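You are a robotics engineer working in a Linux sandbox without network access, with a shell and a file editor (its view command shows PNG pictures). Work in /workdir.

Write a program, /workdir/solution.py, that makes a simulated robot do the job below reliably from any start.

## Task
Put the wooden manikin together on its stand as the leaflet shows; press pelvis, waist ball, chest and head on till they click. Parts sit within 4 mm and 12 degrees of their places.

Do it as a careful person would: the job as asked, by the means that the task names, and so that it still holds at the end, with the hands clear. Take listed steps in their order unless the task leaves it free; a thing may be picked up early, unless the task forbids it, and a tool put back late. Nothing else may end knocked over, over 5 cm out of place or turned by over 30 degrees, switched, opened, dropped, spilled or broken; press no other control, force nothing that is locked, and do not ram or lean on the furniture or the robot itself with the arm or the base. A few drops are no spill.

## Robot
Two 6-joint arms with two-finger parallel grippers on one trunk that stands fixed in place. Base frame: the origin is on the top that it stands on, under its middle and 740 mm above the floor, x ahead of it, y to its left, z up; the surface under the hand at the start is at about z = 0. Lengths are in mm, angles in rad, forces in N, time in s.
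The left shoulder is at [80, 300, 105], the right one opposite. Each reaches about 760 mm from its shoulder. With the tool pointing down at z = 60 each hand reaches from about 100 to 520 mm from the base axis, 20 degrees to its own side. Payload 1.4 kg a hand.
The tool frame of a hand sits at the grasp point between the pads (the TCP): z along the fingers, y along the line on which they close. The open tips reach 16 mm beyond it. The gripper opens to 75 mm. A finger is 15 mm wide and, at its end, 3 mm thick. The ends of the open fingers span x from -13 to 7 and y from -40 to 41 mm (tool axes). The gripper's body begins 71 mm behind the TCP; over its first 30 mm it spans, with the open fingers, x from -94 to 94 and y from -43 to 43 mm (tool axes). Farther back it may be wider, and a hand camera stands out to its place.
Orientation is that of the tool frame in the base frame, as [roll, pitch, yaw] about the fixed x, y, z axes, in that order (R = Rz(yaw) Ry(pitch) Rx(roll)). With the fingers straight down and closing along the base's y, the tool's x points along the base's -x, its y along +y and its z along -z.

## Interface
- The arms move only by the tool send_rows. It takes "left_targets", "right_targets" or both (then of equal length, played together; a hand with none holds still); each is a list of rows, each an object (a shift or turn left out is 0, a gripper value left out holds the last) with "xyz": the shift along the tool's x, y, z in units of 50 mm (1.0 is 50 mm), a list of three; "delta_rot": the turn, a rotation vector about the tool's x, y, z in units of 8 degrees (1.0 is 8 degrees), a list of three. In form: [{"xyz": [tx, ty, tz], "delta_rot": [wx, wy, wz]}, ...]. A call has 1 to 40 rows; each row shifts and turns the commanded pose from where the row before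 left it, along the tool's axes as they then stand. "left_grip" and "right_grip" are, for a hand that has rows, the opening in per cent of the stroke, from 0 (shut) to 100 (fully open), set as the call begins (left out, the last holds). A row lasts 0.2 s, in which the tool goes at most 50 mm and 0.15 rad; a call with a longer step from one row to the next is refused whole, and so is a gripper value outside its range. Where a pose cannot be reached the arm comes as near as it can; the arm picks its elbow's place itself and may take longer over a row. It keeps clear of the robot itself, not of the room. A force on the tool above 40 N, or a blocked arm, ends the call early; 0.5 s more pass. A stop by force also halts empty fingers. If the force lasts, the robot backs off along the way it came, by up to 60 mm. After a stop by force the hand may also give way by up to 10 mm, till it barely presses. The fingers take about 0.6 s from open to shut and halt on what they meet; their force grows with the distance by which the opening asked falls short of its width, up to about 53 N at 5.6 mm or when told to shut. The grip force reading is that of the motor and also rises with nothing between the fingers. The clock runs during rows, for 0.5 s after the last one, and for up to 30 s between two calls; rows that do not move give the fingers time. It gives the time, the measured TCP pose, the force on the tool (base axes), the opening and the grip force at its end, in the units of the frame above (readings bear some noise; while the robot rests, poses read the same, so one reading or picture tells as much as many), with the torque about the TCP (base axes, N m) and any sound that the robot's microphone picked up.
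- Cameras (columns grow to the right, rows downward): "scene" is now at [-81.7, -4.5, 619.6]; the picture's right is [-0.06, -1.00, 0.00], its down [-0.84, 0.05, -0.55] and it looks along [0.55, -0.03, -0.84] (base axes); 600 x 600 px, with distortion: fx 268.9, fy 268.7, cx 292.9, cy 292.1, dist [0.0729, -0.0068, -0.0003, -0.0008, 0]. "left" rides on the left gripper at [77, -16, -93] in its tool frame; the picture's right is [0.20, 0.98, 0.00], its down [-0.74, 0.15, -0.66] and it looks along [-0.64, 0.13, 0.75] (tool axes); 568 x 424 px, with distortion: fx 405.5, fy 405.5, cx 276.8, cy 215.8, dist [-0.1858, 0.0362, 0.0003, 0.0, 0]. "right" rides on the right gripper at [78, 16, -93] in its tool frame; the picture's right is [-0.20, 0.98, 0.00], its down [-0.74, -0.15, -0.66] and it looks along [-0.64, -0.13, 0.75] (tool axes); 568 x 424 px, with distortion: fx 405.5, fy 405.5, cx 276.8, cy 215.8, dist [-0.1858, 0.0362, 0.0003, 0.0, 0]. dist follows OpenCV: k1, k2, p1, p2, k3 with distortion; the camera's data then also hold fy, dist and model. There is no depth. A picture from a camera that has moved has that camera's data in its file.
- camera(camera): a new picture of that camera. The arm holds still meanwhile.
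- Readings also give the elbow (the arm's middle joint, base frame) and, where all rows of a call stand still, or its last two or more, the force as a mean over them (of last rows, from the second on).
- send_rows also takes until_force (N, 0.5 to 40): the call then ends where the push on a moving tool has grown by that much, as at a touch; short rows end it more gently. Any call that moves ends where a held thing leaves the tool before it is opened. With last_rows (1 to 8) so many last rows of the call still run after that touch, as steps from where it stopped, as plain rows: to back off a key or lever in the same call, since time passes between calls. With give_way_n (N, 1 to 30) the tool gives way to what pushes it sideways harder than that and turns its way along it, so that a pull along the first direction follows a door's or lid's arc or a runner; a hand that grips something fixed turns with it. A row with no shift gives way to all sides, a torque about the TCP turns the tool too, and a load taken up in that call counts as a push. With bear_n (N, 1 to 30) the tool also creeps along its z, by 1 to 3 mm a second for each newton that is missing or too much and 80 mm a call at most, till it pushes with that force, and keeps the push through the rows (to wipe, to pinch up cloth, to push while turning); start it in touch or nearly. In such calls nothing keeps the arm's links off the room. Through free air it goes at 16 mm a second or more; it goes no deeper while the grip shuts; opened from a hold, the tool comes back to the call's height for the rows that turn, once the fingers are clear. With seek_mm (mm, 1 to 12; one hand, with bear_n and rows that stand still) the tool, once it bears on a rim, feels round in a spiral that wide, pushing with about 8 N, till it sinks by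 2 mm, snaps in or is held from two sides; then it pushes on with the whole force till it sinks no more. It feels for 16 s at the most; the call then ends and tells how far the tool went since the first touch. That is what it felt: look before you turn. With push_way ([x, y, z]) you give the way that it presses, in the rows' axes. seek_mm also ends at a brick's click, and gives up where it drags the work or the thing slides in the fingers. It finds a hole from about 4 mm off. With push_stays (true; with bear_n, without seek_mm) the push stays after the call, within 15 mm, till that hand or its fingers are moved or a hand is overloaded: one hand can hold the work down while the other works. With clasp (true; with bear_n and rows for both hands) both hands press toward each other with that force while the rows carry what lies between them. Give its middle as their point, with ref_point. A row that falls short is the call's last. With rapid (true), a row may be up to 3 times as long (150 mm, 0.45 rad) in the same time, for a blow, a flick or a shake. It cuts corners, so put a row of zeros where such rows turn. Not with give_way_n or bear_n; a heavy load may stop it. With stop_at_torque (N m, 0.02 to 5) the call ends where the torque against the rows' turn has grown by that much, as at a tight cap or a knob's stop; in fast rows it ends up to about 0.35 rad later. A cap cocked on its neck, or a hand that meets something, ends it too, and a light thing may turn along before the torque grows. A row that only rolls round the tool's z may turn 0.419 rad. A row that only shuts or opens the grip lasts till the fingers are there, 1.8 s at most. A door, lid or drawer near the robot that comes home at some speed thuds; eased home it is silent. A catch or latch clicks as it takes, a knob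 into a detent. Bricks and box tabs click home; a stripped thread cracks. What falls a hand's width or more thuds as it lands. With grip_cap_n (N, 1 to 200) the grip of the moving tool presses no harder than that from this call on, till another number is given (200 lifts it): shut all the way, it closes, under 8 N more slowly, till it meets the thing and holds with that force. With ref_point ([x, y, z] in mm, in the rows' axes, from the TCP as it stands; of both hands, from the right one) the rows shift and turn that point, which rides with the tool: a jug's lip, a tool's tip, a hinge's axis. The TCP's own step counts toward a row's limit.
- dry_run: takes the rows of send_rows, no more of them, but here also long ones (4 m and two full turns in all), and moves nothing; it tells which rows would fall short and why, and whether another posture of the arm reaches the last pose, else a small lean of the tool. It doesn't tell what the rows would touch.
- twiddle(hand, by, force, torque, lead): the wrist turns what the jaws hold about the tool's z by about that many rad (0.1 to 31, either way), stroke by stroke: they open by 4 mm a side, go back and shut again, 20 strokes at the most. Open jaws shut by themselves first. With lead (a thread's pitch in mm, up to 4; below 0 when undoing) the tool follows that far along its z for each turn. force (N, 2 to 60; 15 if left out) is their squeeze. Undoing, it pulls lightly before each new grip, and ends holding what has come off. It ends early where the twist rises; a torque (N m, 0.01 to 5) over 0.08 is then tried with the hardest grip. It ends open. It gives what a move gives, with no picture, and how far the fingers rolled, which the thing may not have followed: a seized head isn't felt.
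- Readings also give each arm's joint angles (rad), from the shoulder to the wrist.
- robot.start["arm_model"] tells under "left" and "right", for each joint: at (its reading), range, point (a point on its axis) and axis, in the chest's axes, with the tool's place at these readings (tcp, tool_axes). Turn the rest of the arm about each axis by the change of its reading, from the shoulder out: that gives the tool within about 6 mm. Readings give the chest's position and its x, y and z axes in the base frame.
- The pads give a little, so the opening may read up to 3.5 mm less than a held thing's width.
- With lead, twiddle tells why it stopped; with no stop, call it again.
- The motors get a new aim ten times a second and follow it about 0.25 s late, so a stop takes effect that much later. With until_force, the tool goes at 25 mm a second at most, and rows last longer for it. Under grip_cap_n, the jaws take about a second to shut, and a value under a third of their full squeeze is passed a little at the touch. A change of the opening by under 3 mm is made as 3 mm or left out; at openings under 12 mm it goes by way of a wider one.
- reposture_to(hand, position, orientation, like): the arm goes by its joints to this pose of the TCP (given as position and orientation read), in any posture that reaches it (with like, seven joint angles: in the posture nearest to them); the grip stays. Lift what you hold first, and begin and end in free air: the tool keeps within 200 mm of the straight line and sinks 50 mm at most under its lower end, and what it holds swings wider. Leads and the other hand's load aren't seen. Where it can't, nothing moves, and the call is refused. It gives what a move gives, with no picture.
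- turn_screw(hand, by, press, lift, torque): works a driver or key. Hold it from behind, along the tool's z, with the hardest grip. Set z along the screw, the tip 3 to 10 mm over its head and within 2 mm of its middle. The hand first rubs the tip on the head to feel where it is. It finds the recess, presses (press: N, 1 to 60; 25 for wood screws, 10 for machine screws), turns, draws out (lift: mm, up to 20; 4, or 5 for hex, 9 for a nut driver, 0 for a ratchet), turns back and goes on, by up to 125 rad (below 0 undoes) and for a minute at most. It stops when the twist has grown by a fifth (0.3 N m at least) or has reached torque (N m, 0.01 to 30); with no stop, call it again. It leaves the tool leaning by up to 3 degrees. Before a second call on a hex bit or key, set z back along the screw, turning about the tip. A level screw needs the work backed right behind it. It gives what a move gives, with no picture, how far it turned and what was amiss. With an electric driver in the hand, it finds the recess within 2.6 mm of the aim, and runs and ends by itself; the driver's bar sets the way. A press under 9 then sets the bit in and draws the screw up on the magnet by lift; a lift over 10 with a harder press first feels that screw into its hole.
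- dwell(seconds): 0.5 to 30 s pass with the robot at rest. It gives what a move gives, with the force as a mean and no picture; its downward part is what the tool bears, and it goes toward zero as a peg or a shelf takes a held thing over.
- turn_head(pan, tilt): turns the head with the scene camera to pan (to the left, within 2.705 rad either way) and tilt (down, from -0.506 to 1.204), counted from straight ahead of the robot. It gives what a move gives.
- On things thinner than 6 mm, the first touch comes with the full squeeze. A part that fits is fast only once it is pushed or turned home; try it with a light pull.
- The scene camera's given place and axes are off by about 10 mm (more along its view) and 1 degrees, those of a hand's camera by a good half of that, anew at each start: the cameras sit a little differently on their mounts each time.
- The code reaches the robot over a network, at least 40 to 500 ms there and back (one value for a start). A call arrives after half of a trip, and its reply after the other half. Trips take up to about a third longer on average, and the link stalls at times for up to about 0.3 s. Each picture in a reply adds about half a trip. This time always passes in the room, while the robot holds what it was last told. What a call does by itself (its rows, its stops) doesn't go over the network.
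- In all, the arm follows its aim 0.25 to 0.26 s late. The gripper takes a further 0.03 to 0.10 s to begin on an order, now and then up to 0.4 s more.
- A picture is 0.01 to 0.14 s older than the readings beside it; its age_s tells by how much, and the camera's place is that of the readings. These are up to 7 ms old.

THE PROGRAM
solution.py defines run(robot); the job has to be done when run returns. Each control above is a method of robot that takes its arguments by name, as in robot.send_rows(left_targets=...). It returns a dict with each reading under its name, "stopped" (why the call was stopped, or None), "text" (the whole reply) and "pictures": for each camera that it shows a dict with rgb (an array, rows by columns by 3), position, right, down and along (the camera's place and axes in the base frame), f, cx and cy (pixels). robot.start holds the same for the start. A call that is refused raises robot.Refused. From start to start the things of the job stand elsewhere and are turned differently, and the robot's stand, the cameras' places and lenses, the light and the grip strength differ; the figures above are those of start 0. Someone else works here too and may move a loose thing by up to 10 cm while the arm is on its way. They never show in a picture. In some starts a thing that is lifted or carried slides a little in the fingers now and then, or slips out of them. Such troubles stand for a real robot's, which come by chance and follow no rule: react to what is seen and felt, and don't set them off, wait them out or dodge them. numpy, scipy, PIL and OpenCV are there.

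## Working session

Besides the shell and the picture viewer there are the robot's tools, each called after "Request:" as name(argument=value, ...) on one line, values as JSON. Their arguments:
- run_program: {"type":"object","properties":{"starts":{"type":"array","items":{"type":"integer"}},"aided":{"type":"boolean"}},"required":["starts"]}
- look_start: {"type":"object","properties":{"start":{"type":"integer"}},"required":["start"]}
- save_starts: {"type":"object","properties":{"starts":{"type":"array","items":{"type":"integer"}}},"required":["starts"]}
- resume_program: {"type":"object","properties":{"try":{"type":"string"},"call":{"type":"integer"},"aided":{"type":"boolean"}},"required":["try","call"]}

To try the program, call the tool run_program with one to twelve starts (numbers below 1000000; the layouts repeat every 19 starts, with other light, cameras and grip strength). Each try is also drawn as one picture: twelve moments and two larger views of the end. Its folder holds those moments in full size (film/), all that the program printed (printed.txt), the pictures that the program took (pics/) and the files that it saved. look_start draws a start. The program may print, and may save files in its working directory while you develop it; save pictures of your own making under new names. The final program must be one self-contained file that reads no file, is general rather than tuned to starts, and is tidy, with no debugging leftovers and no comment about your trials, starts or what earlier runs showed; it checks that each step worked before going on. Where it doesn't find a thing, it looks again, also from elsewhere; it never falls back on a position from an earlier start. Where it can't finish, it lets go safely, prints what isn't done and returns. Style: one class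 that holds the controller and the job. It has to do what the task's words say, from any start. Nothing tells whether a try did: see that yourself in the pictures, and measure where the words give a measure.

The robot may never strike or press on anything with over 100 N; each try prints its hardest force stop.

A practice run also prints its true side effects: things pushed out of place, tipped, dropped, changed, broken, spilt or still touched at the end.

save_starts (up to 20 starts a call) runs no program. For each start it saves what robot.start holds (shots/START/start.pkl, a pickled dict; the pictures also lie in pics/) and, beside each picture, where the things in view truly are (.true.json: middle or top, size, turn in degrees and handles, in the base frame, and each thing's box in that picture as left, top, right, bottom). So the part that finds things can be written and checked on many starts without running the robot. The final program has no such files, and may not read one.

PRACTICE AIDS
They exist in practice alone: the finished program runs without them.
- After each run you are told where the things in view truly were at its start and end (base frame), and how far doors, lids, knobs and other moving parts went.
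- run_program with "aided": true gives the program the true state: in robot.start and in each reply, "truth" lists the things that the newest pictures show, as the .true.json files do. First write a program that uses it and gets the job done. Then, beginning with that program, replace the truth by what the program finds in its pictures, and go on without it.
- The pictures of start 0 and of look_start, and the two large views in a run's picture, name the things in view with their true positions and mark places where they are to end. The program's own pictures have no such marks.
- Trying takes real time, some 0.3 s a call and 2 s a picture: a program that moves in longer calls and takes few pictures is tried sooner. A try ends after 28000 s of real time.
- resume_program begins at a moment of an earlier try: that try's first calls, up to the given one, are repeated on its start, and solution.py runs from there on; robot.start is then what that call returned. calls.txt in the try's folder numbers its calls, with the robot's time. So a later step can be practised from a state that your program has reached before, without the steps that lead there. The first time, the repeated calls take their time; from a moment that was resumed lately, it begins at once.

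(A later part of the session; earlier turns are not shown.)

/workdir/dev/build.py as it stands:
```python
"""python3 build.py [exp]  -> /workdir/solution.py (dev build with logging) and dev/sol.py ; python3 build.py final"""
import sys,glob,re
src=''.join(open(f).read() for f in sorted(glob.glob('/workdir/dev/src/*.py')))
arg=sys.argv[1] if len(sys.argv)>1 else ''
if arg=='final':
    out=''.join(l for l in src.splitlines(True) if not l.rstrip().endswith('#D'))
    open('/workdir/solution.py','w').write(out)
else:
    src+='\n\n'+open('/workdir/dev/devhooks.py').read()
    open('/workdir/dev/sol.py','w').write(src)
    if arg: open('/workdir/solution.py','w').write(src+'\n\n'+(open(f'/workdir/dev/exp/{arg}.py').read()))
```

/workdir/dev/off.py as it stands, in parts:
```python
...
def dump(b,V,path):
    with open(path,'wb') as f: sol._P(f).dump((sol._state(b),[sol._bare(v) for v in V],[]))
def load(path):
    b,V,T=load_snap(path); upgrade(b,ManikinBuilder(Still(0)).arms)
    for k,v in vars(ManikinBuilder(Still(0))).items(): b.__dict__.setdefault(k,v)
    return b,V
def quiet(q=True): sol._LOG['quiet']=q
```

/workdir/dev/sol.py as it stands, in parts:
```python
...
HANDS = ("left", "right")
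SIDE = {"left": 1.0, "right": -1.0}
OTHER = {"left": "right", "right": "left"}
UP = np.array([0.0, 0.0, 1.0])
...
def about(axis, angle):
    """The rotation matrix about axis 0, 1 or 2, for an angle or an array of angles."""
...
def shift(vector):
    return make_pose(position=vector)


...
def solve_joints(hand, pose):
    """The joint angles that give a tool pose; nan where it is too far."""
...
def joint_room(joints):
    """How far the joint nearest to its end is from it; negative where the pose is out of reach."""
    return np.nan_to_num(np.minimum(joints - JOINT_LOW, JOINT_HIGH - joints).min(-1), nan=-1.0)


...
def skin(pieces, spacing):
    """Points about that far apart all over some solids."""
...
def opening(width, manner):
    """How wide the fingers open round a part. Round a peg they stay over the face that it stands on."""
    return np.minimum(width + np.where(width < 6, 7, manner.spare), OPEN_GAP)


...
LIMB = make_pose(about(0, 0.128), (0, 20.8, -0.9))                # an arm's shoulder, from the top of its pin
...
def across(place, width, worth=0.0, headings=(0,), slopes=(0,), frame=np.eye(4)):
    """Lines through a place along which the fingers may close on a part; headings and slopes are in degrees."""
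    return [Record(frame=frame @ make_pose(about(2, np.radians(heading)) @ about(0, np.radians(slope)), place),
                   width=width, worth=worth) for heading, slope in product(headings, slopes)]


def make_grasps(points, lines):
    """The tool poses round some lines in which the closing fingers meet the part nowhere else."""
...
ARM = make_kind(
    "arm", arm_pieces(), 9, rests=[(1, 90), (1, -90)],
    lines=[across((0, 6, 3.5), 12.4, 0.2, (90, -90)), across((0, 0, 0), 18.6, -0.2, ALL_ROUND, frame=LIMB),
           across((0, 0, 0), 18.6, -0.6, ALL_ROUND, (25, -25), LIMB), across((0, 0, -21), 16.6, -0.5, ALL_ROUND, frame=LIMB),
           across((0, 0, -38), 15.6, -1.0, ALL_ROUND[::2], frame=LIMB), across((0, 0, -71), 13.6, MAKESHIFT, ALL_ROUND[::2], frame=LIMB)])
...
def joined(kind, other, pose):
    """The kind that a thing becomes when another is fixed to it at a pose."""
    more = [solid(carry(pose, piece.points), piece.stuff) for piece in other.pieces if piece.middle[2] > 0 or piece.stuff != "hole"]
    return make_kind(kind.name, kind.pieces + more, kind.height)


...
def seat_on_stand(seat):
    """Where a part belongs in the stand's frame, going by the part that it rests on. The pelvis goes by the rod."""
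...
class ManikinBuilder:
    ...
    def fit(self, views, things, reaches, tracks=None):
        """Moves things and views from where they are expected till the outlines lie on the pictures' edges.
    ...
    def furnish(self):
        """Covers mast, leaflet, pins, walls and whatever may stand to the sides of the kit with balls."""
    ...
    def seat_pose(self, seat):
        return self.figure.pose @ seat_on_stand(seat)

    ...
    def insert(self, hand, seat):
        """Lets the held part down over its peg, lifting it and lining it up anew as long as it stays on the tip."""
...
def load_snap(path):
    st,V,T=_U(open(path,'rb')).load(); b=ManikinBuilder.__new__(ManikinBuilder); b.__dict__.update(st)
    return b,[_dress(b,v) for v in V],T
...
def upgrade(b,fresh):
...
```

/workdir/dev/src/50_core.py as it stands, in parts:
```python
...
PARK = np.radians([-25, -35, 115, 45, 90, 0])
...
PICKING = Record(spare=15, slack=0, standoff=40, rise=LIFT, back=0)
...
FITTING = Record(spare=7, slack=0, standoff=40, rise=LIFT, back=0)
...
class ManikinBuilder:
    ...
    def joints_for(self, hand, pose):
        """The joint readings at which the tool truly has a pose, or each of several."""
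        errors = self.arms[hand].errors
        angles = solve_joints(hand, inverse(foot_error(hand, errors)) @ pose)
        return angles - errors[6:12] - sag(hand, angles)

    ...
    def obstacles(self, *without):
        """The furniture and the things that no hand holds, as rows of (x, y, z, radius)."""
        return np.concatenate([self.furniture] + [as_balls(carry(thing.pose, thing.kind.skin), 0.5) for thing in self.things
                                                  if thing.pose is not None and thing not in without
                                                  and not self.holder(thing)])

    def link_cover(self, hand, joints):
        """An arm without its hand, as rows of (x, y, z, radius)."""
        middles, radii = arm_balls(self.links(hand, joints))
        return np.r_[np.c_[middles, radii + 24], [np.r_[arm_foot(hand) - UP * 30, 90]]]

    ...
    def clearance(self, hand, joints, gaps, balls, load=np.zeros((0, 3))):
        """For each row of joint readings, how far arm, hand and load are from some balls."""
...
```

```bash
cd /workdir/dev; cat off.py | head -120; cat devhooks.py | head -120; cat t30.py; cat par.sh; ls ../runs | tail -30
```

```text
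"""offline helpers"""
import sys,pickle,json,glob,time
sys.path.insert(0,'/workdir/dev')
import sol
from sol import *
class Still:
    def __init__(s,n): s.start=pickle.load(open(f'/workdir/shots/{n%19}/start.pkl','rb'))
def raw_survey(n):
    return pickle.load(open(glob.glob(f'/workdir/runs/*_start{n}/survey.pkl')[0],'rb'))['views']
def truth(n):
    out={}
    for f in sorted(glob.glob(f'/workdir/shots/{n%19}/pics/*.true.json')):
        for t in json.load(open(f))['things']:
            if 'manikin' in t['name']: out[(t['name'],tuple(t['centre']))]=t
    return list(out.values())
def sheet(ims,cols,name='a',sc=1):
    ims=[cv2.resize(i,None,fx=sc,fy=sc,interpolation=cv2.INTER_AREA if sc<1 else cv2.INTER_CUBIC) if sc!=1 else i for i in ims]
    H=max(i.shape[0] for i in ims);W=max(i.shape[1] for i in ims)
    M=np.zeros(((len(ims)+cols-1)//cols*H,cols*W,3),np.uint8)
    for k,i in enumerate(ims): M[k//cols*H:k//cols*H+i.shape[0],k%cols*W:k%cols*W+i.shape[1]]=i if i.ndim==3 else i[...,None]
    cv2.imwrite(f'/workdir/tmp/{name}.png',M[...,::-1])
def load_views(n):
    b=ManikinBuilder(Still(n)); V=[]
    for r in raw_survey(n):
        p=dict(rgb=r.rgb,f=r.focal[0],fy=r.focal[1],cx=r.centre[0],cy=r.centre[1],dist=r.dist,position=r.given[:3,3],right=r.given[:3,0],down=r.given[:3,1],along=r.given[:3,2])
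        b.reading=dict(b.reading); b.reading[r.hand+'_position']=r.read_tool[:3,3]; b.reading[r.hand+'_orientation']=Rotation.from_matrix(r.read_tool[:3,:3]).as_euler('xyz'); b.arms[r.hand].play=r.play
        b.reading[r.hand+'_finger_gap']=r.gap
        V.append(b.make_view(r.hand,p)); V[-1].other_hand=[]
    return b,V
def old_views(run):
    """the 90 picture runs"""
    L=[p for p in pickle.load(open(f'/workdir/runs/{run}/log.pkl','rb')) if p['cam']!='scene']
    b=ManikinBuilder(Still(int(run.split('start')[1]))); V=[]
    for i,p in enumerate(L):
        h=p['cam']; b.reading=p['r']
        k=[0,1,3,4,5,6]
        b.arms[h].play=p['dirn'][h] if 'dirn' in p else np.tanh((np.array(p['r'][h+'_joint angles'])-L[i-1]['r'][h+'_joint angles'])[k]/0.01)
        V.append(b.make_view(h,p)); V[-1].tag=p['tag']; V[-1].other_hand=[]
    return b,V
def save_state(b,V,name,**k):
    W=[Record(**{a:x for a,x in vars(v).items() if a not in('tones','usable','open')}) for v in V]
    T=[(t.kind.name,t.pose) for t in b.things]
    pickle.dump(dict(arms=b.arms,V=W,T=T,board=getattr(b,'board',None),**k),open(f'/workdir/tmp/{name}.pkl','wb'))
def load_state(name,n=0):
    d=pickle.load(open(f'/workdir/tmp/{name}.pkl','rb')); b=ManikinBuilder(Still(n)); b.arms=d['arms']; b.board=d['board']
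    b.things=[make_thing(KIND[k],p) for k,p in d['T']]
    if b.things: b.stand=b.things[0]
    for v in d['V']: b.develop(v)
    return b,d['V'],d
def show_fit(b,V,T,size=200,cols=8,pick=slice(0,2)):
    ims=[]
    for t in T:
        c=middle_of(t); ims+=[overlay(b,v,b.things,c,t.kind.radius*1.1,size) for v in nearest_views(V,c,9)[pick]]
    sheet(ims,cols)
def compare(b,n):
    T=truth(n); A=[t['centre'] for t in T if t['name']=='manikin arm']; sx,sy=np.mean(A,0)[:2]-[90,5]
    T=[t for t in T if t['name'][8:] in KIND and t['name'][8:] not in('arm','stand')]
    F=[t for t in b.things if t.kind.name not in('arm','stand','post')]
    G=make_pose(position=np.r_[b.things[0].pose[:2,3]-[sx,sy],0]); pairs=[]
    for t in T:
        c=[f for f in F if f.kind.name==t['name'][8:] and np.linalg.norm(middle_of(f)-carry(G,t['centre']))<20]
        if c: pairs.append((t,c[0]))
        else: print('   MISSED',t['name'],t['centre'],t['tilt'])
    for f in F:
        if not any(f is p[1] for p in pairs): print('   EXTRA',f.kind.name,middle_of(f),f.support)
    S=np.array([t['centre'] for t,_ in pairs]);D=np.array([middle_of(f) for _,f in pairs]); a=S[:,:2]-S[:,:2].mean(0);d=D[:,:2]-D[:,:2].mean(0)
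    yaw=np.arctan2((a[:,0]*d[:,1]-a[:,1]*d[:,0]).sum(),(a*d).sum()); E=np.c_[d-a@about(2,yaw)[:2,:2].T,D[:,2]-S[:,2]]
    tilt=np.array([np.degrees(np.arccos(f.pose[2,2]))-t['tilt'] for t,f in pairs])
    print(n,len(pairs),'of',len(T),'max err',np.abs(E).max(0),'tilt',tilt.round(0),'support',np.array([f.support for _,f in pairs]))

def plot(series,size=(260,300),title=''):
    """series: list of (x,y,colour)"""
    im=np.full(size+(3,),255,np.uint8); X=np.concatenate([np.ravel(s[0]) for s in series]); Y=np.concatenate([np.ravel(s[1]) for s in series])
    lo=np.array([X.min(),Y.min()]); hi=np.array([X.max(),Y.max()]); sp=hi-lo+1e-9
    f=lambda x,y:(int(15+(x-lo[0])/sp[0]*(size[1]-30)),int(size[0]-20-(y-lo[1])/sp[1]*(size[0]-40)))
    cv2.line(im,f(lo[0],0),f(hi[0],0),(190,)*3); cv2.line(im,f(0,lo[1]),f(0,hi[1]),(190,)*3)
    for x,y,c in series:
        for a,b in zip(np.ravel(x),np.ravel(y)): cv2.circle(im,f(a,b),2,{'r':(255,0,0),'g':(0,160,0),'b':(0,0,255),'k':(0,0,0)}[c],-1)
    cv2.putText(im,f'{title} y {lo[1]:.1f}..{hi[1]:.1f}',(2,12),0,.42,(0,0,0)); cv2.putText(im,f'x {lo[0]:.1f}..{hi[0]:.1f}',(2,size[0]-4),0,.42,(0,0,0)); im[:,-1]=0; im[-1]=0
    return im
SURVEYS={0:'021_start0',**{n:f'027_start{n}' for n in (1,2,4,5,9,13,14,17)},**{n%19:f'028_start{n}' for n in (22,25,26,27,29,30,31,34,35,37)}}
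def dump(b,V,path):
    with open(path,'wb') as f: sol._P(f).dump((sol._state(b),[sol._bare(v) for v in V],[]))
def load(path):
    b,V,T=load_snap(path); upgrade(b,ManikinBuilder(Still(0)).arms)
    for k,v in vars(ManikinBuilder(Still(0))).items(): b.__dict__.setdefault(k,v)
    return b,V
def quiet(q=True): sol._LOG['quiet']=q
import pickle as _pk, time as _time, os as _os, sys as _sys, glob as _glob, traceback as _tb
np.set_printoptions(precision=2,suppress=True,linewidth=220)
_LOG={'f':None,'t0':_time.time(),'calls':0,'quiet':False,'n':0,'live':False}
KIND={k.name:k for k in (FOOT,SHIN,THIGH,PELVIS,WAIST,CHEST,HEAD,ARM,STAND,POST)}
def log(*a):
    if _LOG['quiet']: return
    a=[round(float(x),2) if isinstance(x,(float,np.floating)) else x for x in a]
    if _LOG['f'] is None: print(*a)
    else: print(f"[{_LOG['calls']} {_time.time()-_LOG['t0']:.0f}s]",*a,file=_LOG['f'],flush=True)
def _log_move(self,hand,n,options):
    r=self.reading; d=deviation(self.read_pose(hand),self.arms[hand].aim)
    extra=[l for l in r['text'].split('\n') if l.strip() and not l.startswith(('left_','right_','t:','chest','head pan','left joints','right joints','truth'))]
    log('  mv',hand[0],n,{k:round(v,1) if isinstance(v,float) else v for k,v in options.items()} or '','at',self.tool(hand)[:3,3].round(1),'lag',d[:3].round(1),'F',r[hand+'_force'],'gap',r[hand+'_finger_gap'],r[hand+'_grip_force'],r['stopped'] or '',extra or '')
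ManikinBuilder.log_move=_log_move
def crop(view,point,half,size=240,up=None,im=None):
    uv,z=project(view.pose,np.array([point,np.array(point)+UP*10],float))
    s=half*FOCAL/z[0]/(size/2); d=unit(uv[0]-uv[1])
    A=np.array([[d[1],d[0]],[-d[0],d[1]]])*s
    M=np.c_[A,uv[0]-A@[size/2,size/2]]
    return cv2.warpAffine(view.rgb if im is None else im,M,(size,size),flags=cv2.INTER_CUBIC|cv2.WARP_INVERSE_MAP),M
def overlay(b,view,things,point,half,size=240,match=True):
    im,M=crop(view,point,half,size); Mi=cv2.invertAffineTransform(M); sc=b.screens(view)
    for t in things:
        if t.pose is None: continue
        e=visible_edges(view,t,sc,4)
        if not len(e.points): continue
        uv=project(view.pose,carry(t.pose,e.points))[0]
        for p in uv@Mi[:,:2].T+Mi[:,2]:
            x,y=np.round(p).astype(int)
            if 0<=x<size-1 and 0<=y<size-1: im[y:y+1+(size>300),x:x+1+(size>300)]=(0,255,255)
    return im
class _P(_pk.Pickler):
    def persistent_id(s,o): return o.name if isinstance(o,Record) and hasattr(o,'grasps') and hasattr(o,'spins') and KIND.get(o.name) is o else None
class _U(_pk.Unpickler):
    def persistent_load(s,n): return KIND[n]
def _bare(v):
    d={a:x for a,x in vars(v).items() if a not in('tones','usable','open','rgb','filled','other_hand')}
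    d['png']=cv2.imencode('.png',v.rgb)[1]; d['filled']=np.packbits(v.filled); d['other_hand']=[(None,p,m,o) for _,p,m,o in v.other_hand]; return Record(**d)
def _dress(b,v):
    v.rgb=cv2.imdecode(v.png,1); v.filled=np.unpackbits(v.filled).reshape(HEIGHT,WIDTH)>0
    v.other_hand=[(a[0],)+r[1:] for a,r in zip(hand_screens('left',np.eye(4),0,PALM),v.other_hand)]
    if b.arms[v.hand].mount is not None: b.develop(v)
    return v
def _state(b): return {k:v for k,v in vars(b).items() if k not in('robot','last_edges','reading')}|{'reading':{k:v for k,v in b.reading.items() if k not in('pictures','truth')}}
def _snap(self,tag,views,things,point=None,half=None):
    if not _LOG['live']: return
    point=middle_of(things[0]) if point is None else point
    ims=[overlay(self,v,things,point,half or max(45,things[0].kind.radius*1.2),400) for v in views]
    cv2.imwrite(f"s_{_LOG['calls']:04d}_{tag}.jpg",np.hstack(ims)[...,::-1],[cv2.IMWRITE_JPEG_QUALITY,90])
    with open(f"v_{_LOG['calls']:04d}_{tag}.pkl",'wb') as f: _P(f).dump((_state(self),[_bare(v) for v in views],things))
ManikinBuilder.snap=_snap
ManikinBuilder.log_view=lambda s,v:None
def _keep_survey(self,views,tag='survey'):
    if _LOG['live']:
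        with open(f'v_{tag}.pkl','wb') as f: _P(f).dump((_state(self),[_bare(v) for v in views],[]))
ManikinBuilder.keep_survey=_keep_survey
def _checkpoint(self):
    if _LOG['live']:
        log('CHECKPOINT',_LOG['calls'],self.reading['t'])
        with open(f"ck_{_LOG['calls']:04d}.pkl",'wb') as f: _P(f).dump((_state(self),[],[]))
ManikinBuilder.checkpoint=_checkpoint
def load_snap(path):
    st,V,T=_U(open(path,'rb')).load(); b=ManikinBuilder.__new__(ManikinBuilder); b.__dict__.update(st)
    return b,[_dress(b,v) for v in V],T
class Counting:
    def __init__(s,robot): s._r=robot; s.start=robot.start; s.Refused=robot.Refused; s.truth=robot.start.get('truth')
    def __getattr__(s,n):
        f=getattr(s._r,n)
        def g(*a,**k):
            r=f(*a,**k); _LOG['calls']+=1
            if 'truth' in r and r.get('pictures'): s.truth=r['truth']
            return r
        return g
def begin(robot):
    _LOG['f']=open('log.txt','w'); _LOG['t0']=_time.time(); _LOG['live']=True; cv2.setNumThreads(1)
    b=ManikinBuilder(Counting(robot))
    if robot.start['t']>1:
        path=open('/workdir/dev/resume.txt').read().strip(); c=load_snap(path)[0]
        _LOG['calls']=int(_os.path.basename(path).split('_')[1][:4])
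        log('resumed',path,c.reading['t'],robot.start['t'],[(c.reading[h+'_position'],robot.start[h+'_position']) for h in HANDS])
        del c.reading; fresh=b.arms; b.__dict__.update(c.__dict__); upgrade(b,fresh)
    return b
def upgrade(b,fresh):
    for h in HANDS: b.arms[h].__dict__.update(vars(fresh[h])|vars(b.arms[h]))
    for t in b.things: t.__dict__.update(vars(make_thing(t.kind))|vars(t))
    old=b.seats; b.seats=make_seats()
    for s,o in zip(b.seats,old): s.pose=o.pose; s.fast=o.pose is not None
    if b.figure and b.figure.kind is not STAND:
        b.figure.kind=STAND
        for s in b.seats:
            if s.pose is not None: b.figure.kind=joined(b.figure.kind,s.kind,s.pose)
def _count(self):
    _LOG['n']+=1
    if _LOG['n']>_LOG.get('most',6): raise Exception('too many setbacks')
ManikinBuilder.count_setback=_count
"""dry planning of a whole job"""
from off import *
quiet(); cv2.setNumThreads(1)
def seat_it(b,s,t): s.pose=seat_on_stand(s); b.things.remove(t); b.figure.kind=joined(b.figure.kind,s.kind,s.pose)
def step(b):
    empty=[s for s in b.seats if s.pose is None]; seats=[s for s in empty if s.kind is empty[0].kind]; got=[]
    b.pick=got.append
    try: b.take_next(seats[0].kind,[b.seat_pose(s) for s in seats])
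    finally: del b.pick
    p=got[0]
    if p.purpose=='put down': p.thing.pose=p.thing.goal; p.thing.stopovers+=1
    else:
        q=p if p.purpose=='fit' else p.then; G=Record(poses=q.grasp[None],widths=np.array([q.width]),fit=True)
        seat_it(b,min(seats,key=lambda s:b.grasp_costs(q.hand,s.kind,b.seat_pose(s),FITTING,balls=b.obstacles(p.thing),grasps=G).min()),p.thing)
    return p
def dry(b):
    out=[]
    while any(s.pose is None for s in b.seats):
        try:
            p=step(b)
            out.append(f"{p.thing.kind.name[:2]}{p.hand[0].upper()}{p.cost:.0f}{'*'*(p.manner.slack>0)}{dict(f='',p='>',h='=')[p.purpose[0]]}")
            if p.thing.stopovers>4: raise Setback
        except Setback as e:
            s=next(s for s in b.seats if s.pose is None); t=next(t for t in b.things if t.kind is s.kind)
            out.append(f'!!{s.kind.name}{(middle_of(t)-b.figure.pose[:3,3])[:2].round()}'); seat_it(b,s,t)
    return out
if __name__=='__main__':
  for n in [int(a) for a in sys.argv[1].split(',')]:
    b,_=load(f'/workdir/tmp/lay_{n}.pkl'); t0=time.time(); out=dry(b)
    print(n,len(out),round(time.time()-t0),'s',' '.join(out),flush=True)
#!/bin/bash
export OMP_NUM_THREADS=1 OPENBLAS_NUM_THREADS=1
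s=$1; shift
python3 $s ${A:-0,2,4,6,8,10,12,14,16,18} "$@" > /workdir/tmp/o0.txt 2>&1 &
python3 $s ${B:-1,3,5,7,9,11,13,15,17} "$@" > /workdir/tmp/o1.txt 2>&1; wait
cat /workdir/tmp/o[01].txt | sed 's/np.float64//g; s/np.float32//g; s/array//g' | sort -s -n -k1,1 | cut -c1-${W:-330}
022_start0
023_start0
024_start0
025_start0
026_start0
027_start1
027_start13
027_start14
027_start17
027_start2
027_start4
027_start5
027_start9
028_start22
028_start25
028_start26
028_start27
028_start29
028_start30
028_start31
028_start34
028_start35
028_start37
029_start0
030_start0
031_start11
031_start12
031_start18
031_start2
032_start0
```

View /workdir/start0/pics/000_scene.png

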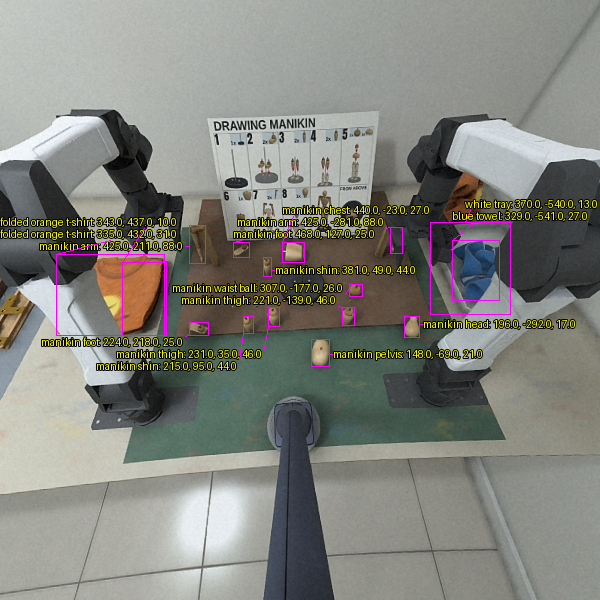

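```bash
cd /workdir/dev; python3 build.py main; cat > /tmp/v.py <<'E'
from off import *
quiet()
b,_,_=load_snap('/workdir/runs/031_start18/ck_0543.pkl'); upgrade(b,b.arms); b.furnish()
t=[t for t in b.things if t.kind is ARM][0]; G=ARM.grasps
seat=[s for s in b.seats if s.pose is None][0]; print(seat.name, len(G.poses), G.fit.sum())
goal=b.seat_pose(seat); print(t.pose.round(2),goal.round(2), b.figure.pose[:3,3], b.board[:3,3])
for h in HANDS: print(h,np.degrees(b.arms[h].errors[6:12]))
balls=b.obstacles(t)
def stats(h,pose,m,gapadd):
    tools=pose@G.poses; out={}
    out['down']=tools[:,2,2]<0.35
    st=[tools@shift(UP*-m.standoff*s) for s in (0,.4,1)]+[shift(UP*m.rise)@tools]
    q=np.array([b.joints_for(h,s) for s in st]); e=joint_room(q)
    out['reach0']=e[0]>0.06; out['reachS']=e[2]>0.06; out['reachR']=e[3]>0.06
    ok=out['down']&(e.min(0)>0.06); out['all']=ok
    return out,q,e,ok
for h in HANDS:
  for name,pose,m in (('fit',goal,FITTING),('take',t.pose,PICKING)):
    out,q,e,ok=stats(h,pose,m,7)
    print(h,name,{k:int((v&G.fit).sum()) for k,v in out.items()})
    k=np.nonzero(ok&G.fit)[0]
    if not len(k): continue
    gaps=opening(G.widths[k],m)
    for nm,bl in (('all',np.r_[balls,b.link_cover(OTHER[h],PARK)]),('things',balls[len(b.furniture):]),('furn',b.furniture),('link',b.link_cover(OTHER[h],PARK))):
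        r=np.array([b.clearance(h,q[s][k],gaps,bl) for s in range(4)])
        print('    ',nm,(r>1.5).sum(1),(r.min(0)>1.5).sum())
E
./r /tmp/v.py
```

```text
right arm 6395 4371
[[  -1.      0.      0.    418.65]
 [  -0.     -1.     -0.02 -366.35]
 [   0.     -0.02    1.    144.38]
 [   0.      0.      0.      1.  ]] [[  -1.      0.02   -0.    331.04]
 [  -0.02   -1.     -0.01 -165.09]
 [  -0.     -0.01    1.    272.  ]
 [   0.      0.      0.      1.  ]] [ 330.4  -142.82    8.74] [ 455.82 -141.92    0.  ]
left [ 0.29  0.44 -0.27 -0.43 -0.67 -1.29]
right [-0.63  0.31  0.09  1.16 -1.27  1.38]
left fit {'down': 2826, 'reach0': 137, 'reachS': 120, 'reachR': 137, 'all': 96}
     all [ 1 11 20 24] 0
     things [ 1 11 34 24] 0
     furn [96 96 82 96] 82
     link [96 96 85 96] 85
left take {'down': 2796, 'reach0': 3, 'reachS': 55, 'reachR': 3, 'all': 3}
     all [0 0 0 0] 0
     things [0 0 0 0] 0
     furn [3 3 3 3] 3
     link [3 3 3 3] 3
right fit {'down': 2826, 'reach0': 258, 'reachS': 180, 'reachR': 256, 'all': 99}
     all [29 94 99 38] 18
     things [29 94 99 38] 18
     furn [99 99 99 99] 99
     link [99 99 99 99] 99
right take {'down': 2796, 'reach0': 407, 'reachS': 224, 'reachR': 249, 'all': 178}
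     all [ 65 155 154  90] 61
     things [ 66 172 176  90] 62
     furn [158 161 156 178] 152
     link [178 178 178 178] 178
```

```bash
cd /workdir/dev; cat > /tmp/v.py <<'E'
from off import *
quiet()
b0,_,_=load_snap('/workdir/runs/031_start18/ck_0543.pkl'); upgrade(b0,b0.arms); b0.furnish()
H=range(0,360,5)
L=[across((0, 6, 3.5), 12.4, 0.2, (90, -90)),across((0, 0, 0), 18.6, -0.2, H,(0,12,-12,25,-25), frame=LIMB),across((0, 0, -21), 16.6, -0.5, H, frame=LIMB),across((0, 0, -38), 15.6, -1, H, frame=LIMB)]
G=make_grasps(skin(ARM.pieces,2.5),sum(L,[])); print(len(G.poses))
pickle.dump(G,open('/tmp/G.pkl','wb'))
for n in range(19):
    b,_=load(f'/workdir/tmp/lay_{n}.pkl'); print(n,b.figure.pose[:2,3].round(),end=' ')
E
time ./r /tmp/v.py; grep -E "PLAN arm|LEFT .* arm|placing" ../runs/027_start17/log.txt | tail -8 | cut -c1-250;  grep -E "PLAN arm|LEFT .* arm" ../runs/031_start1[28]/log.txt | cut -c1-250
```

```text
18802
0 [333. -49.] 1 [ 324. -143.] 2 [271.  12.] 3 [330. -41.] 4 [ 337. -142.] 5 [345. -44.] 6 [336. -40.] 7 [344. -41.] 8 [297. -88.] 9 [ 324. -193.] 10 [333.   4.] 11 [ 343. -143.] 12 [330. -39.] 13 [ 333. -134.] 14 [338. -47.] 15 [ 327. -142.] 16 [334. -88.] 17 [273.  12.] 18 [ 331. -141.] [553 1360s] PLAN arm right 1.65 [272.84 -10.81 276.63] [273.52 -10.42 271.82] [ 0.   27.73  3.1 ] [-0.   -0.87 -0.5 ]
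[561 1370s] placing costs [ inf 2.28] 2.28
[582 1410s] LEFT right arm [-0.34 -0.04  0.66  1.47  0.39  3.03] 0.65 225 False
[582 1413s] PLAN arm left 4.17 [361.95 247.04 144.64] [273.08  33.85 272.06] [-1.39 25.97  5.05] [ 0.17 -0.65 -0.74]
[592 1428s] placing costs [1.64] 1.64
[613 1467s] LEFT left arm [-0.44 -0.05  0.69 -1.77 -0.12  0.75] 0.6 166 False
[622 1494s] placing costs [0.55  inf  inf  inf] 0.55
[639 1531s] placing costs [0.34] 0.34
../runs/031_start12/log.txt:[567 1302s] PLAN arm left fit 15 3.01 [420.17 195.98 144.77] 18.6 [-2.6  29.86  4.78] [ 0.24 -0.82 -0.52]
../runs/031_start12/log.txt:[600 1362s] LEFT left arm [ 0.31 -0.03  0.66 -2.52 -0.25  2.52] 0.68 249 False
../runs/031_start12/log.txt:[600 1365s] PLAN arm right fit 15 5.24 [ 419.38 -263.84  144.24] 18.6 [ 1.54 25.81  5.14] [-0.19 -0.63 -0.76]
../runs/031_start18/log.txt:[504 1328s] PLAN arm left fit 15 1.78 [422.69  93.15 144.6 ] 18.6 [ 0.   27.63  3.26] [-0.   -0.85 -0.52]
../runs/031_start18/log.txt:[543 1415s] LEFT left arm [ 0.41  0.13  0.81 -2.45 -0.03  3.68] 0.55 169 False
../runs/031_start18/log.txt:[543 1417s] PLAN arm right put down 8 17.59 [ 418.65 -366.35  144.38] 13.6 [ 10.05  29.29 -66.88] [-0.91  0.05 -0.4 ]
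../runs/031_start18/log.txt:[600 1722s] PLAN arm left hand over 15 10.62 [ 208.9  -361.02   22.81] 13.6 [ -4.76  22.38 -77.83] [0.43 0.68 0.59]
../runs/031_start18/log.txt:[601 1727s] PLAN arm right put down 15 12.23 [ 208.9  -361.02   22.81] 16.6 [-11.    23.48 -21.73] [ 1. -0. -0.]
real	0m46.130s
user	0m44.797s
sys	0m0.462s
```

```bash
cd /workdir/dev; cat > /tmp/v.py <<'E'
from off import *
quiet()
G=pickle.load(open('/tmp/G.pkl','rb'))
def prep(n):
    b,_=load(f'/workdir/tmp/lay_{n}.pkl'); b.furnish()
    for s in b.seats[:9]:
        s.pose=seat_on_stand(s); t=next(t for t in b.things if t.kind is s.kind); b.things.remove(t); b.figure.kind=joined(b.figure.kind,s.kind,s.pose)
    return b
if __name__=='__main__':
  for n in [int(a) for a in sys.argv[1].split(',')]:
    b=prep(n)
    for h,seat in (('right',b.seats[10]),('left',b.seats[9])):
        t=min((t for t in b.things if t.kind is ARM),key=lambda t:-SIDE[h]*t.pose[1,3]); goal=b.seat_pose(seat); balls=np.r_[b.obstacles(t),b.link_cover(OTHER[h],PARK)]
        T,F=t.pose@G.poses,goal@G.poses
        k=np.nonzero((joint_room(solve_joints(h,T))>0)&(joint_room(solve_joints(h,F))>0))[0]
        if not len(k): print(n,h,'none'); continue
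        T,F=T[k],F[k]
        q=np.array([b.joints_for(h,s) for s in (T,shift(UP*20)@T,F,shift(UP*18)@F,T@shift(-UP*25),F@shift(-UP*25),T@shift(-UP*40),F@shift(-UP*40))]); e=joint_room(q)
        rt=b.clearance(h,q[0],G.widths[k]+8,balls); rf=b.clearance(h,q[2],G.widths[k]+7,balls)
        e4=e[:4].min(0); sc=np.minimum(np.minimum(rt,rf)/3,e4/0.12)
        print(n,b.figure.pose[:2,3].round(),h,len(k),'ok',((e4>0.06)&(rt>1.5)&(rf>1.5)).sum(),((e[:6].min(0)>0.06)&(rt>1.5)&(rf>1.5)).sum(),((e.min(0)>0.06)&(rt>1.5)&(rf>1.5)).sum())
        for j in sc.argsort()[::-1][[0,min(15,len(k)-1)]] if h=='right' else sc.argsort()[::-1][:1]:
            print(n,'      ',G.widths[k[j]],'z',T[j,:3,2],'y',T[j,:3,1],'ease',e[:,j],'room',rt[j].round(1),rf[j].round(1))
E
A=2,0,16,18 B=10,8,9 W=200 ./par.sh /tmp/v.py 2>&1 | head -50; cat r
```

```text
Traceback (most recent call last):
  File "/tmp/v.py", line 1, in <module>
    from off import *
ModuleNotFoundError: No module named 'off'
Traceback (most recent call last):
  File "/tmp/v.py", line 1, in <module>
    from off import *
ModuleNotFoundError: No module named 'off'
#!/bin/bash
export OMP_NUM_THREADS=1 OPENBLAS_NUM_THREADS=1 PYTHONPATH=/workdir/dev:$PYTHONPATH
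python3 "$@"
```

```bash
cd /workdir/dev; sed -i 's/^export OMP_NUM_THREADS=1 OPENBLAS_NUM_THREADS=1$/export OMP_NUM_THREADS=1 OPENBLAS_NUM_THREADS=1 PYTHONPATH=\/workdir\/dev:$PYTHONPATH/' par.sh; A=2,0,16,18 B=10,8,9 W=200 ./par.sh /tmp/v.py 2>&1 | head -50
```

```text
0 [333. -49.] right 534 ok 88 56 28
0        18.6 z [ 0.22  0.65 -0.73] y [-0.97  0.08 -0.21] ease [0.27 0.2  0.32 0.24 0.15 0.21 0.08 0.14] room 4.3 4.7
0        18.6 z [ 0.22  0.65 -0.73] y [-0.97  0.08 -0.21] ease [0.28 0.21 0.34 0.26 0.17 0.23 0.09 0.16] room 3.2 2.8
0 [333. -49.] left 636 ok 104 89 65
0        18.6 z [ 0.14 -0.9  -0.41] y [ 0.96  0.23 -0.18] ease [0.32 0.24 0.78 0.78 0.13 0.74 0.01 0.71] room 5.1 6.1
2 [271.  12.] right 607 ok 165 113 68
2        18.6 z [ 0.12  0.74 -0.66] y [-0.98 -0.02 -0.21] ease [0.25 0.24 0.53 0.46 0.15 0.43 0.09 0.37] room 4.9 6.0
2        18.6 z [ 0.12  0.74 -0.66] y [-0.98 -0.02 -0.21] ease [0.26 0.26 0.54 0.47 0.16 0.44 0.1  0.38] room 4.4 4.1
2 [271.  12.] left 430 ok 82 52 29
2        18.6 z [ 0.18 -0.66 -0.73] y [0.98 0.03 0.21] ease [0.25 0.21 0.39 0.32 0.16 0.29 0.08 0.23] room 4.6 4.7
8 [297. -88.] right 376 ok 13 4 1
8        18.6 z [ 0.26  0.55 -0.8 ] y [ 0.97 -0.13  0.22] ease [ 0.2   0.12  0.1   0.1   0.09  0.05  0.02 -0.03] room 3.1 3.1
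8        15.6 z [ 0.12  0.65 -0.75] y [ 0.99 -0.16  0.02] ease [ 0.13  0.06  0.12  0.12  0.02  0.08 -0.05 -0.  ] room 2.9 8.3
8 [297. -88.] left 823 ok 160 138 109
8        18.6 z [ 0.07 -0.91 -0.41] y [1.   0.07 0.01] ease [0.37 0.3  0.85 0.84 0.18 0.8  0.06 0.77] room 5.7 6.8
9 [ 324. -193.] right 390 ok 19 8 1
9        15.6 z [ 0.33  0.49 -0.81] y [ 0.87 -0.49  0.05] ease [ 0.3   0.22  0.2   0.13  0.19  0.07  0.12 -0.  ] room 3.0 7.3
9        15.6 z [ 0.29  0.42 -0.86] y [ 0.87 -0.49  0.05] ease [ 0.32  0.25  0.16  0.09  0.22  0.05  0.15 -0.02] room 1.6 8.0
9 [ 324. -193.] left 917 ok 142 139 136
9        18.6 z [-0.   -0.91 -0.41] y [ 0.98  0.09 -0.2 ] ease [0.48 0.48 0.74 0.62 0.45 0.77 0.44 0.78] room 6.3 7.2
10 [333.   4.] right 652 ok 135 103 63
10        18.6 z [ 0.13  0.74 -0.66] y [-0.98 -0.01 -0.2 ] ease [0.27 0.2  0.44 0.36 0.15 0.34 0.07 0.27] room 5.0 6.0
10        18.6 z [ 0.26  0.87 -0.41] y [-0.96  0.27 -0.03] ease [0.36 0.36 0.82 0.82 0.27 0.77 0.15 0.73] room 4.0 5.5
10 [333.   4.] left 544 ok 71 55 34
10        18.6 z [ 0.18 -0.66 -0.73] y [0.98 0.03 0.22] ease [0.27 0.19 0.29 0.2  0.15 0.19 0.07 0.12] room 4.6 4.7
16 [334. -88.] right 455 ok 29 16 3
16        18.6 z [ 0.26  0.63 -0.73] y [ 0.97 -0.14  0.22] ease [0.21 0.14 0.15 0.15 0.09 0.18 0.02 0.1 ] room 3.2 3.9
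16        18.6 z [ 0.38  0.78 -0.49] y [-0.92  0.3  -0.24] ease [0.22 0.2  0.69 0.62 0.09 0.56 0.01 0.48] room 1.9 3.3
16 [334. -88.] left 762 ok 164 140 114
16        18.6 z [ 0.07 -0.91 -0.41] y [1.   0.08 0.01] ease [0.34 0.34 0.76 0.76 0.23 0.72 0.12 0.69] room 5.8 6.8
18 [ 331. -141.] right 428 ok 40 22 8
18        15.6 z [ 0.26  0.62 -0.74] y [ 0.94 -0.35  0.03] ease [0.22 0.15 0.21 0.2  0.11 0.13 0.04 0.05] room 4.2 9.3
18        15.6 z [ 0.2   0.46 -0.87] y [ 0.94 -0.35  0.03] ease [ 0.28  0.2   0.12  0.09  0.17  0.04  0.11 -0.03] room 3.6 10.3
18 [ 331. -141.] left 840 ok 164 156 138
18        18.6 z [-0.   -0.91 -0.41] y [ 0.98  0.08 -0.2 ] ease [0.4  0.4  0.81 0.79 0.36 0.77 0.24 0.75] room 6.4 7.2
```

```bash
cd /workdir/dev; cp /tmp/v.py /tmp/vv.py; cat > /tmp/v2.py <<'E'
from off import *
sys.path.insert(0,'/tmp'); from vv import prep,G
quiet()
for n in [int(a) for a in sys.argv[1].split(',')]:
    b=prep(n)
    for h,seat in (('right',b.seats[10]),):
        t=min((t for t in b.things if t.kind is ARM),key=lambda t:-SIDE[h]*t.pose[1,3]); goal=b.seat_pose(seat); balls=np.r_[b.obstacles(t),b.link_cover(OTHER[h],PARK)]
        T,F=t.pose@G.poses,goal@G.poses
        k=np.nonzero((joint_room(solve_joints(h,T))>0)&(joint_room(solve_joints(h,F))>0))[0]
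        T,F=T[k],F[k]
        q=np.array([b.joints_for(h,s) for s in (T,shift(UP*20)@T,F,shift(UP*18)@F)]); e=joint_room(q)
        rt=b.clearance(h,q[0],G.widths[k]+8,balls); rf=b.clearance(h,q[2],G.widths[k]+7,balls)
        e4=e[:4].min(0); sc=np.minimum(np.minimum(rt,rf)/3,e4/0.12)
        for j in sc.argsort()[::-1][[0,3,8]]:
            print(n,'  ',G.widths[k[j]],'z',T[j,:3,2],'x',T[j,:3,0],'ease',e[:,j],'room',rt[j].round(1),rf[j].round(1),np.degrees(q[0,j]).round(),np.degrees(q[2,j]).round())
            W=about(1,np.radians([-60,-30,0,30,60]))[:,:,2]*-35
            print(n,'        take',joint_room(b.joints_for(h,T[j]@shift(W))),'fit',joint_room(b.joints_for(h,F[j]@shift(W))))
E
A=16,18 B=8,9 W=230 ./par.sh /tmp/v2.py 2>&1 | head -50
```

```text
8    18.6 z [ 0.26  0.55 -0.8 ] x [-0.01  0.83  0.56] ease [0.2  0.12 0.1  0.1 ] room 3.1 3.1 [-30.  14.  97.  77.  56.  62.] [ 12. -19.  99.  78.  64. 112.]
8         take [0.12 0.06 0.04 0.06 0.12] fit [ 0.01  0.03 -0.    0.01  0.07]
8    18.6 z [ 0.31  0.52 -0.79] x [-0.05 -0.82 -0.56] ease [0.28 0.2  0.19 0.12] room 2.3 2.8 [-17.   1. 100.  72.  56. -96.] [ 32. -13.  84.  77.  77. -43.]
8         take [0.2  0.13 0.11 0.13 0.19] fit [0.14 0.08 0.04 0.04 0.08]
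8    18.6 z [ 0.26  0.55 -0.8 ] x [ 0.01 -0.83 -0.56] ease [0.19 0.11 0.15 0.07] room 3.2 3.6 [ -18.    4.   97.   77.   56. -103.] [ 31. -11.  82.  80.  73. -49.]
8         take [0.11 0.05 0.02 0.04 0.1 ] fit [ 0.09  0.02 -0.01 -0.    0.04]
9    15.6 z [ 0.33  0.49 -0.81] x [0.37 0.72 0.59] ease [0.3  0.22 0.2  0.13] room 3.0 7.3 [-43.  27.  86.  71.  53.  72.] [-16. -18. 106.  77.  55. 105.]
9         take [0.21 0.16 0.14 0.17 0.22] fit [0.13 0.06 0.02 0.03 0.09]
9    15.6 z [ 0.31  0.6  -0.74] x [0.28 0.69 0.67] ease [0.17 0.09 0.17 0.1 ] room 3.3 8.3 [-44.  34.  79.  79.  49.  63.] [-20. -14. 106.  78.  48.  95.]
9         take [0.08 0.02 0.   0.03 0.09] fit [ 0.09  0.01 -0.02 -0.    0.06]
9    16.6 z [ 0.43  0.69 -0.58] x [0.25 0.53 0.81] ease [0.15 0.08 0.29 0.22] room 2.0 2.3 [-47.  35.  83.  80.  37.  61.] [-24. -19. 114.  72.  36.  98.]
9         take [ 0.04 -0.02 -0.03  0.    0.07] fit [0.18 0.08 0.03 0.05 0.14]
16    18.6 z [ 0.26  0.63 -0.73] x [-0.04  0.76  0.65] ease [0.21 0.14 0.15 0.15] room 3.2 3.9 [-29.  24.  87.  76.  48.  63.] [  6. -13.  98.  70.  55. 109.]
16         take [0.13 0.07 0.05 0.07 0.13] fit [0.09 0.15 0.13 0.15 0.22]
16    18.6 z [ 0.32  0.75 -0.58] x [ 0.05 -0.62 -0.78] ease [0.18 0.11 0.5  0.43] room 2.7 4.2 [ -25.   15.   90.   77.   36. -108.] [ 16. -16.  95.  59.  52. -50.]
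16         take [ 0.03  0.01 -0.01  0.01  0.08] fit [0.44 0.36 0.33 0.34 0.39]
16    18.6 z [ 0.32  0.52 -0.79] x [-0.05 -0.82 -0.57] ease [0.35 0.27 0.24 0.16] room 2.3 2.9 [-16.   8.  92.  68.  55. -92.] [ 27.  -6.  78.  74.  73. -47.]
16         take [0.27 0.21 0.19 0.2  0.26] fit [0.2  0.13 0.09 0.08 0.12]
18    15.6 z [ 0.26  0.62 -0.74] x [0.24 0.71 0.67] ease [0.22 0.15 0.21 0.2 ] room 4.2 9.3 [-37.  29.  87.  75.  51.  66.] [ -6. -15. 107.  73.  52. 106.]
18         take [0.13 0.08 0.06 0.09 0.15] fit [0.14 0.11 0.08 0.09 0.16]
18    15.6 z [ 0.28  0.69 -0.67] x [0.21 0.64 0.74] ease [0.19 0.12 0.24 0.24] room 3.8 8.6 [-38.  32.  86.  77.  46.  62.] [ -9. -16. 111.  69.  46. 104.]
18         take [0.09 0.03 0.02 0.05 0.11] fit [0.19 0.15 0.11 0.13 0.21]
18    16.6 z [ 0.37  0.72 -0.59] x [0.22 0.55 0.81] ease [0.22 0.15 0.1  0.1 ] room 2.8 3.5 [-39.  30.  91.  75.  40.  64.] [ -9. -22. 116.  62.  41. 112.]
18         take [0.11 0.05 0.04 0.08 0.15] fit [0.07 0.19 0.2  0.22 0.3 ]
```

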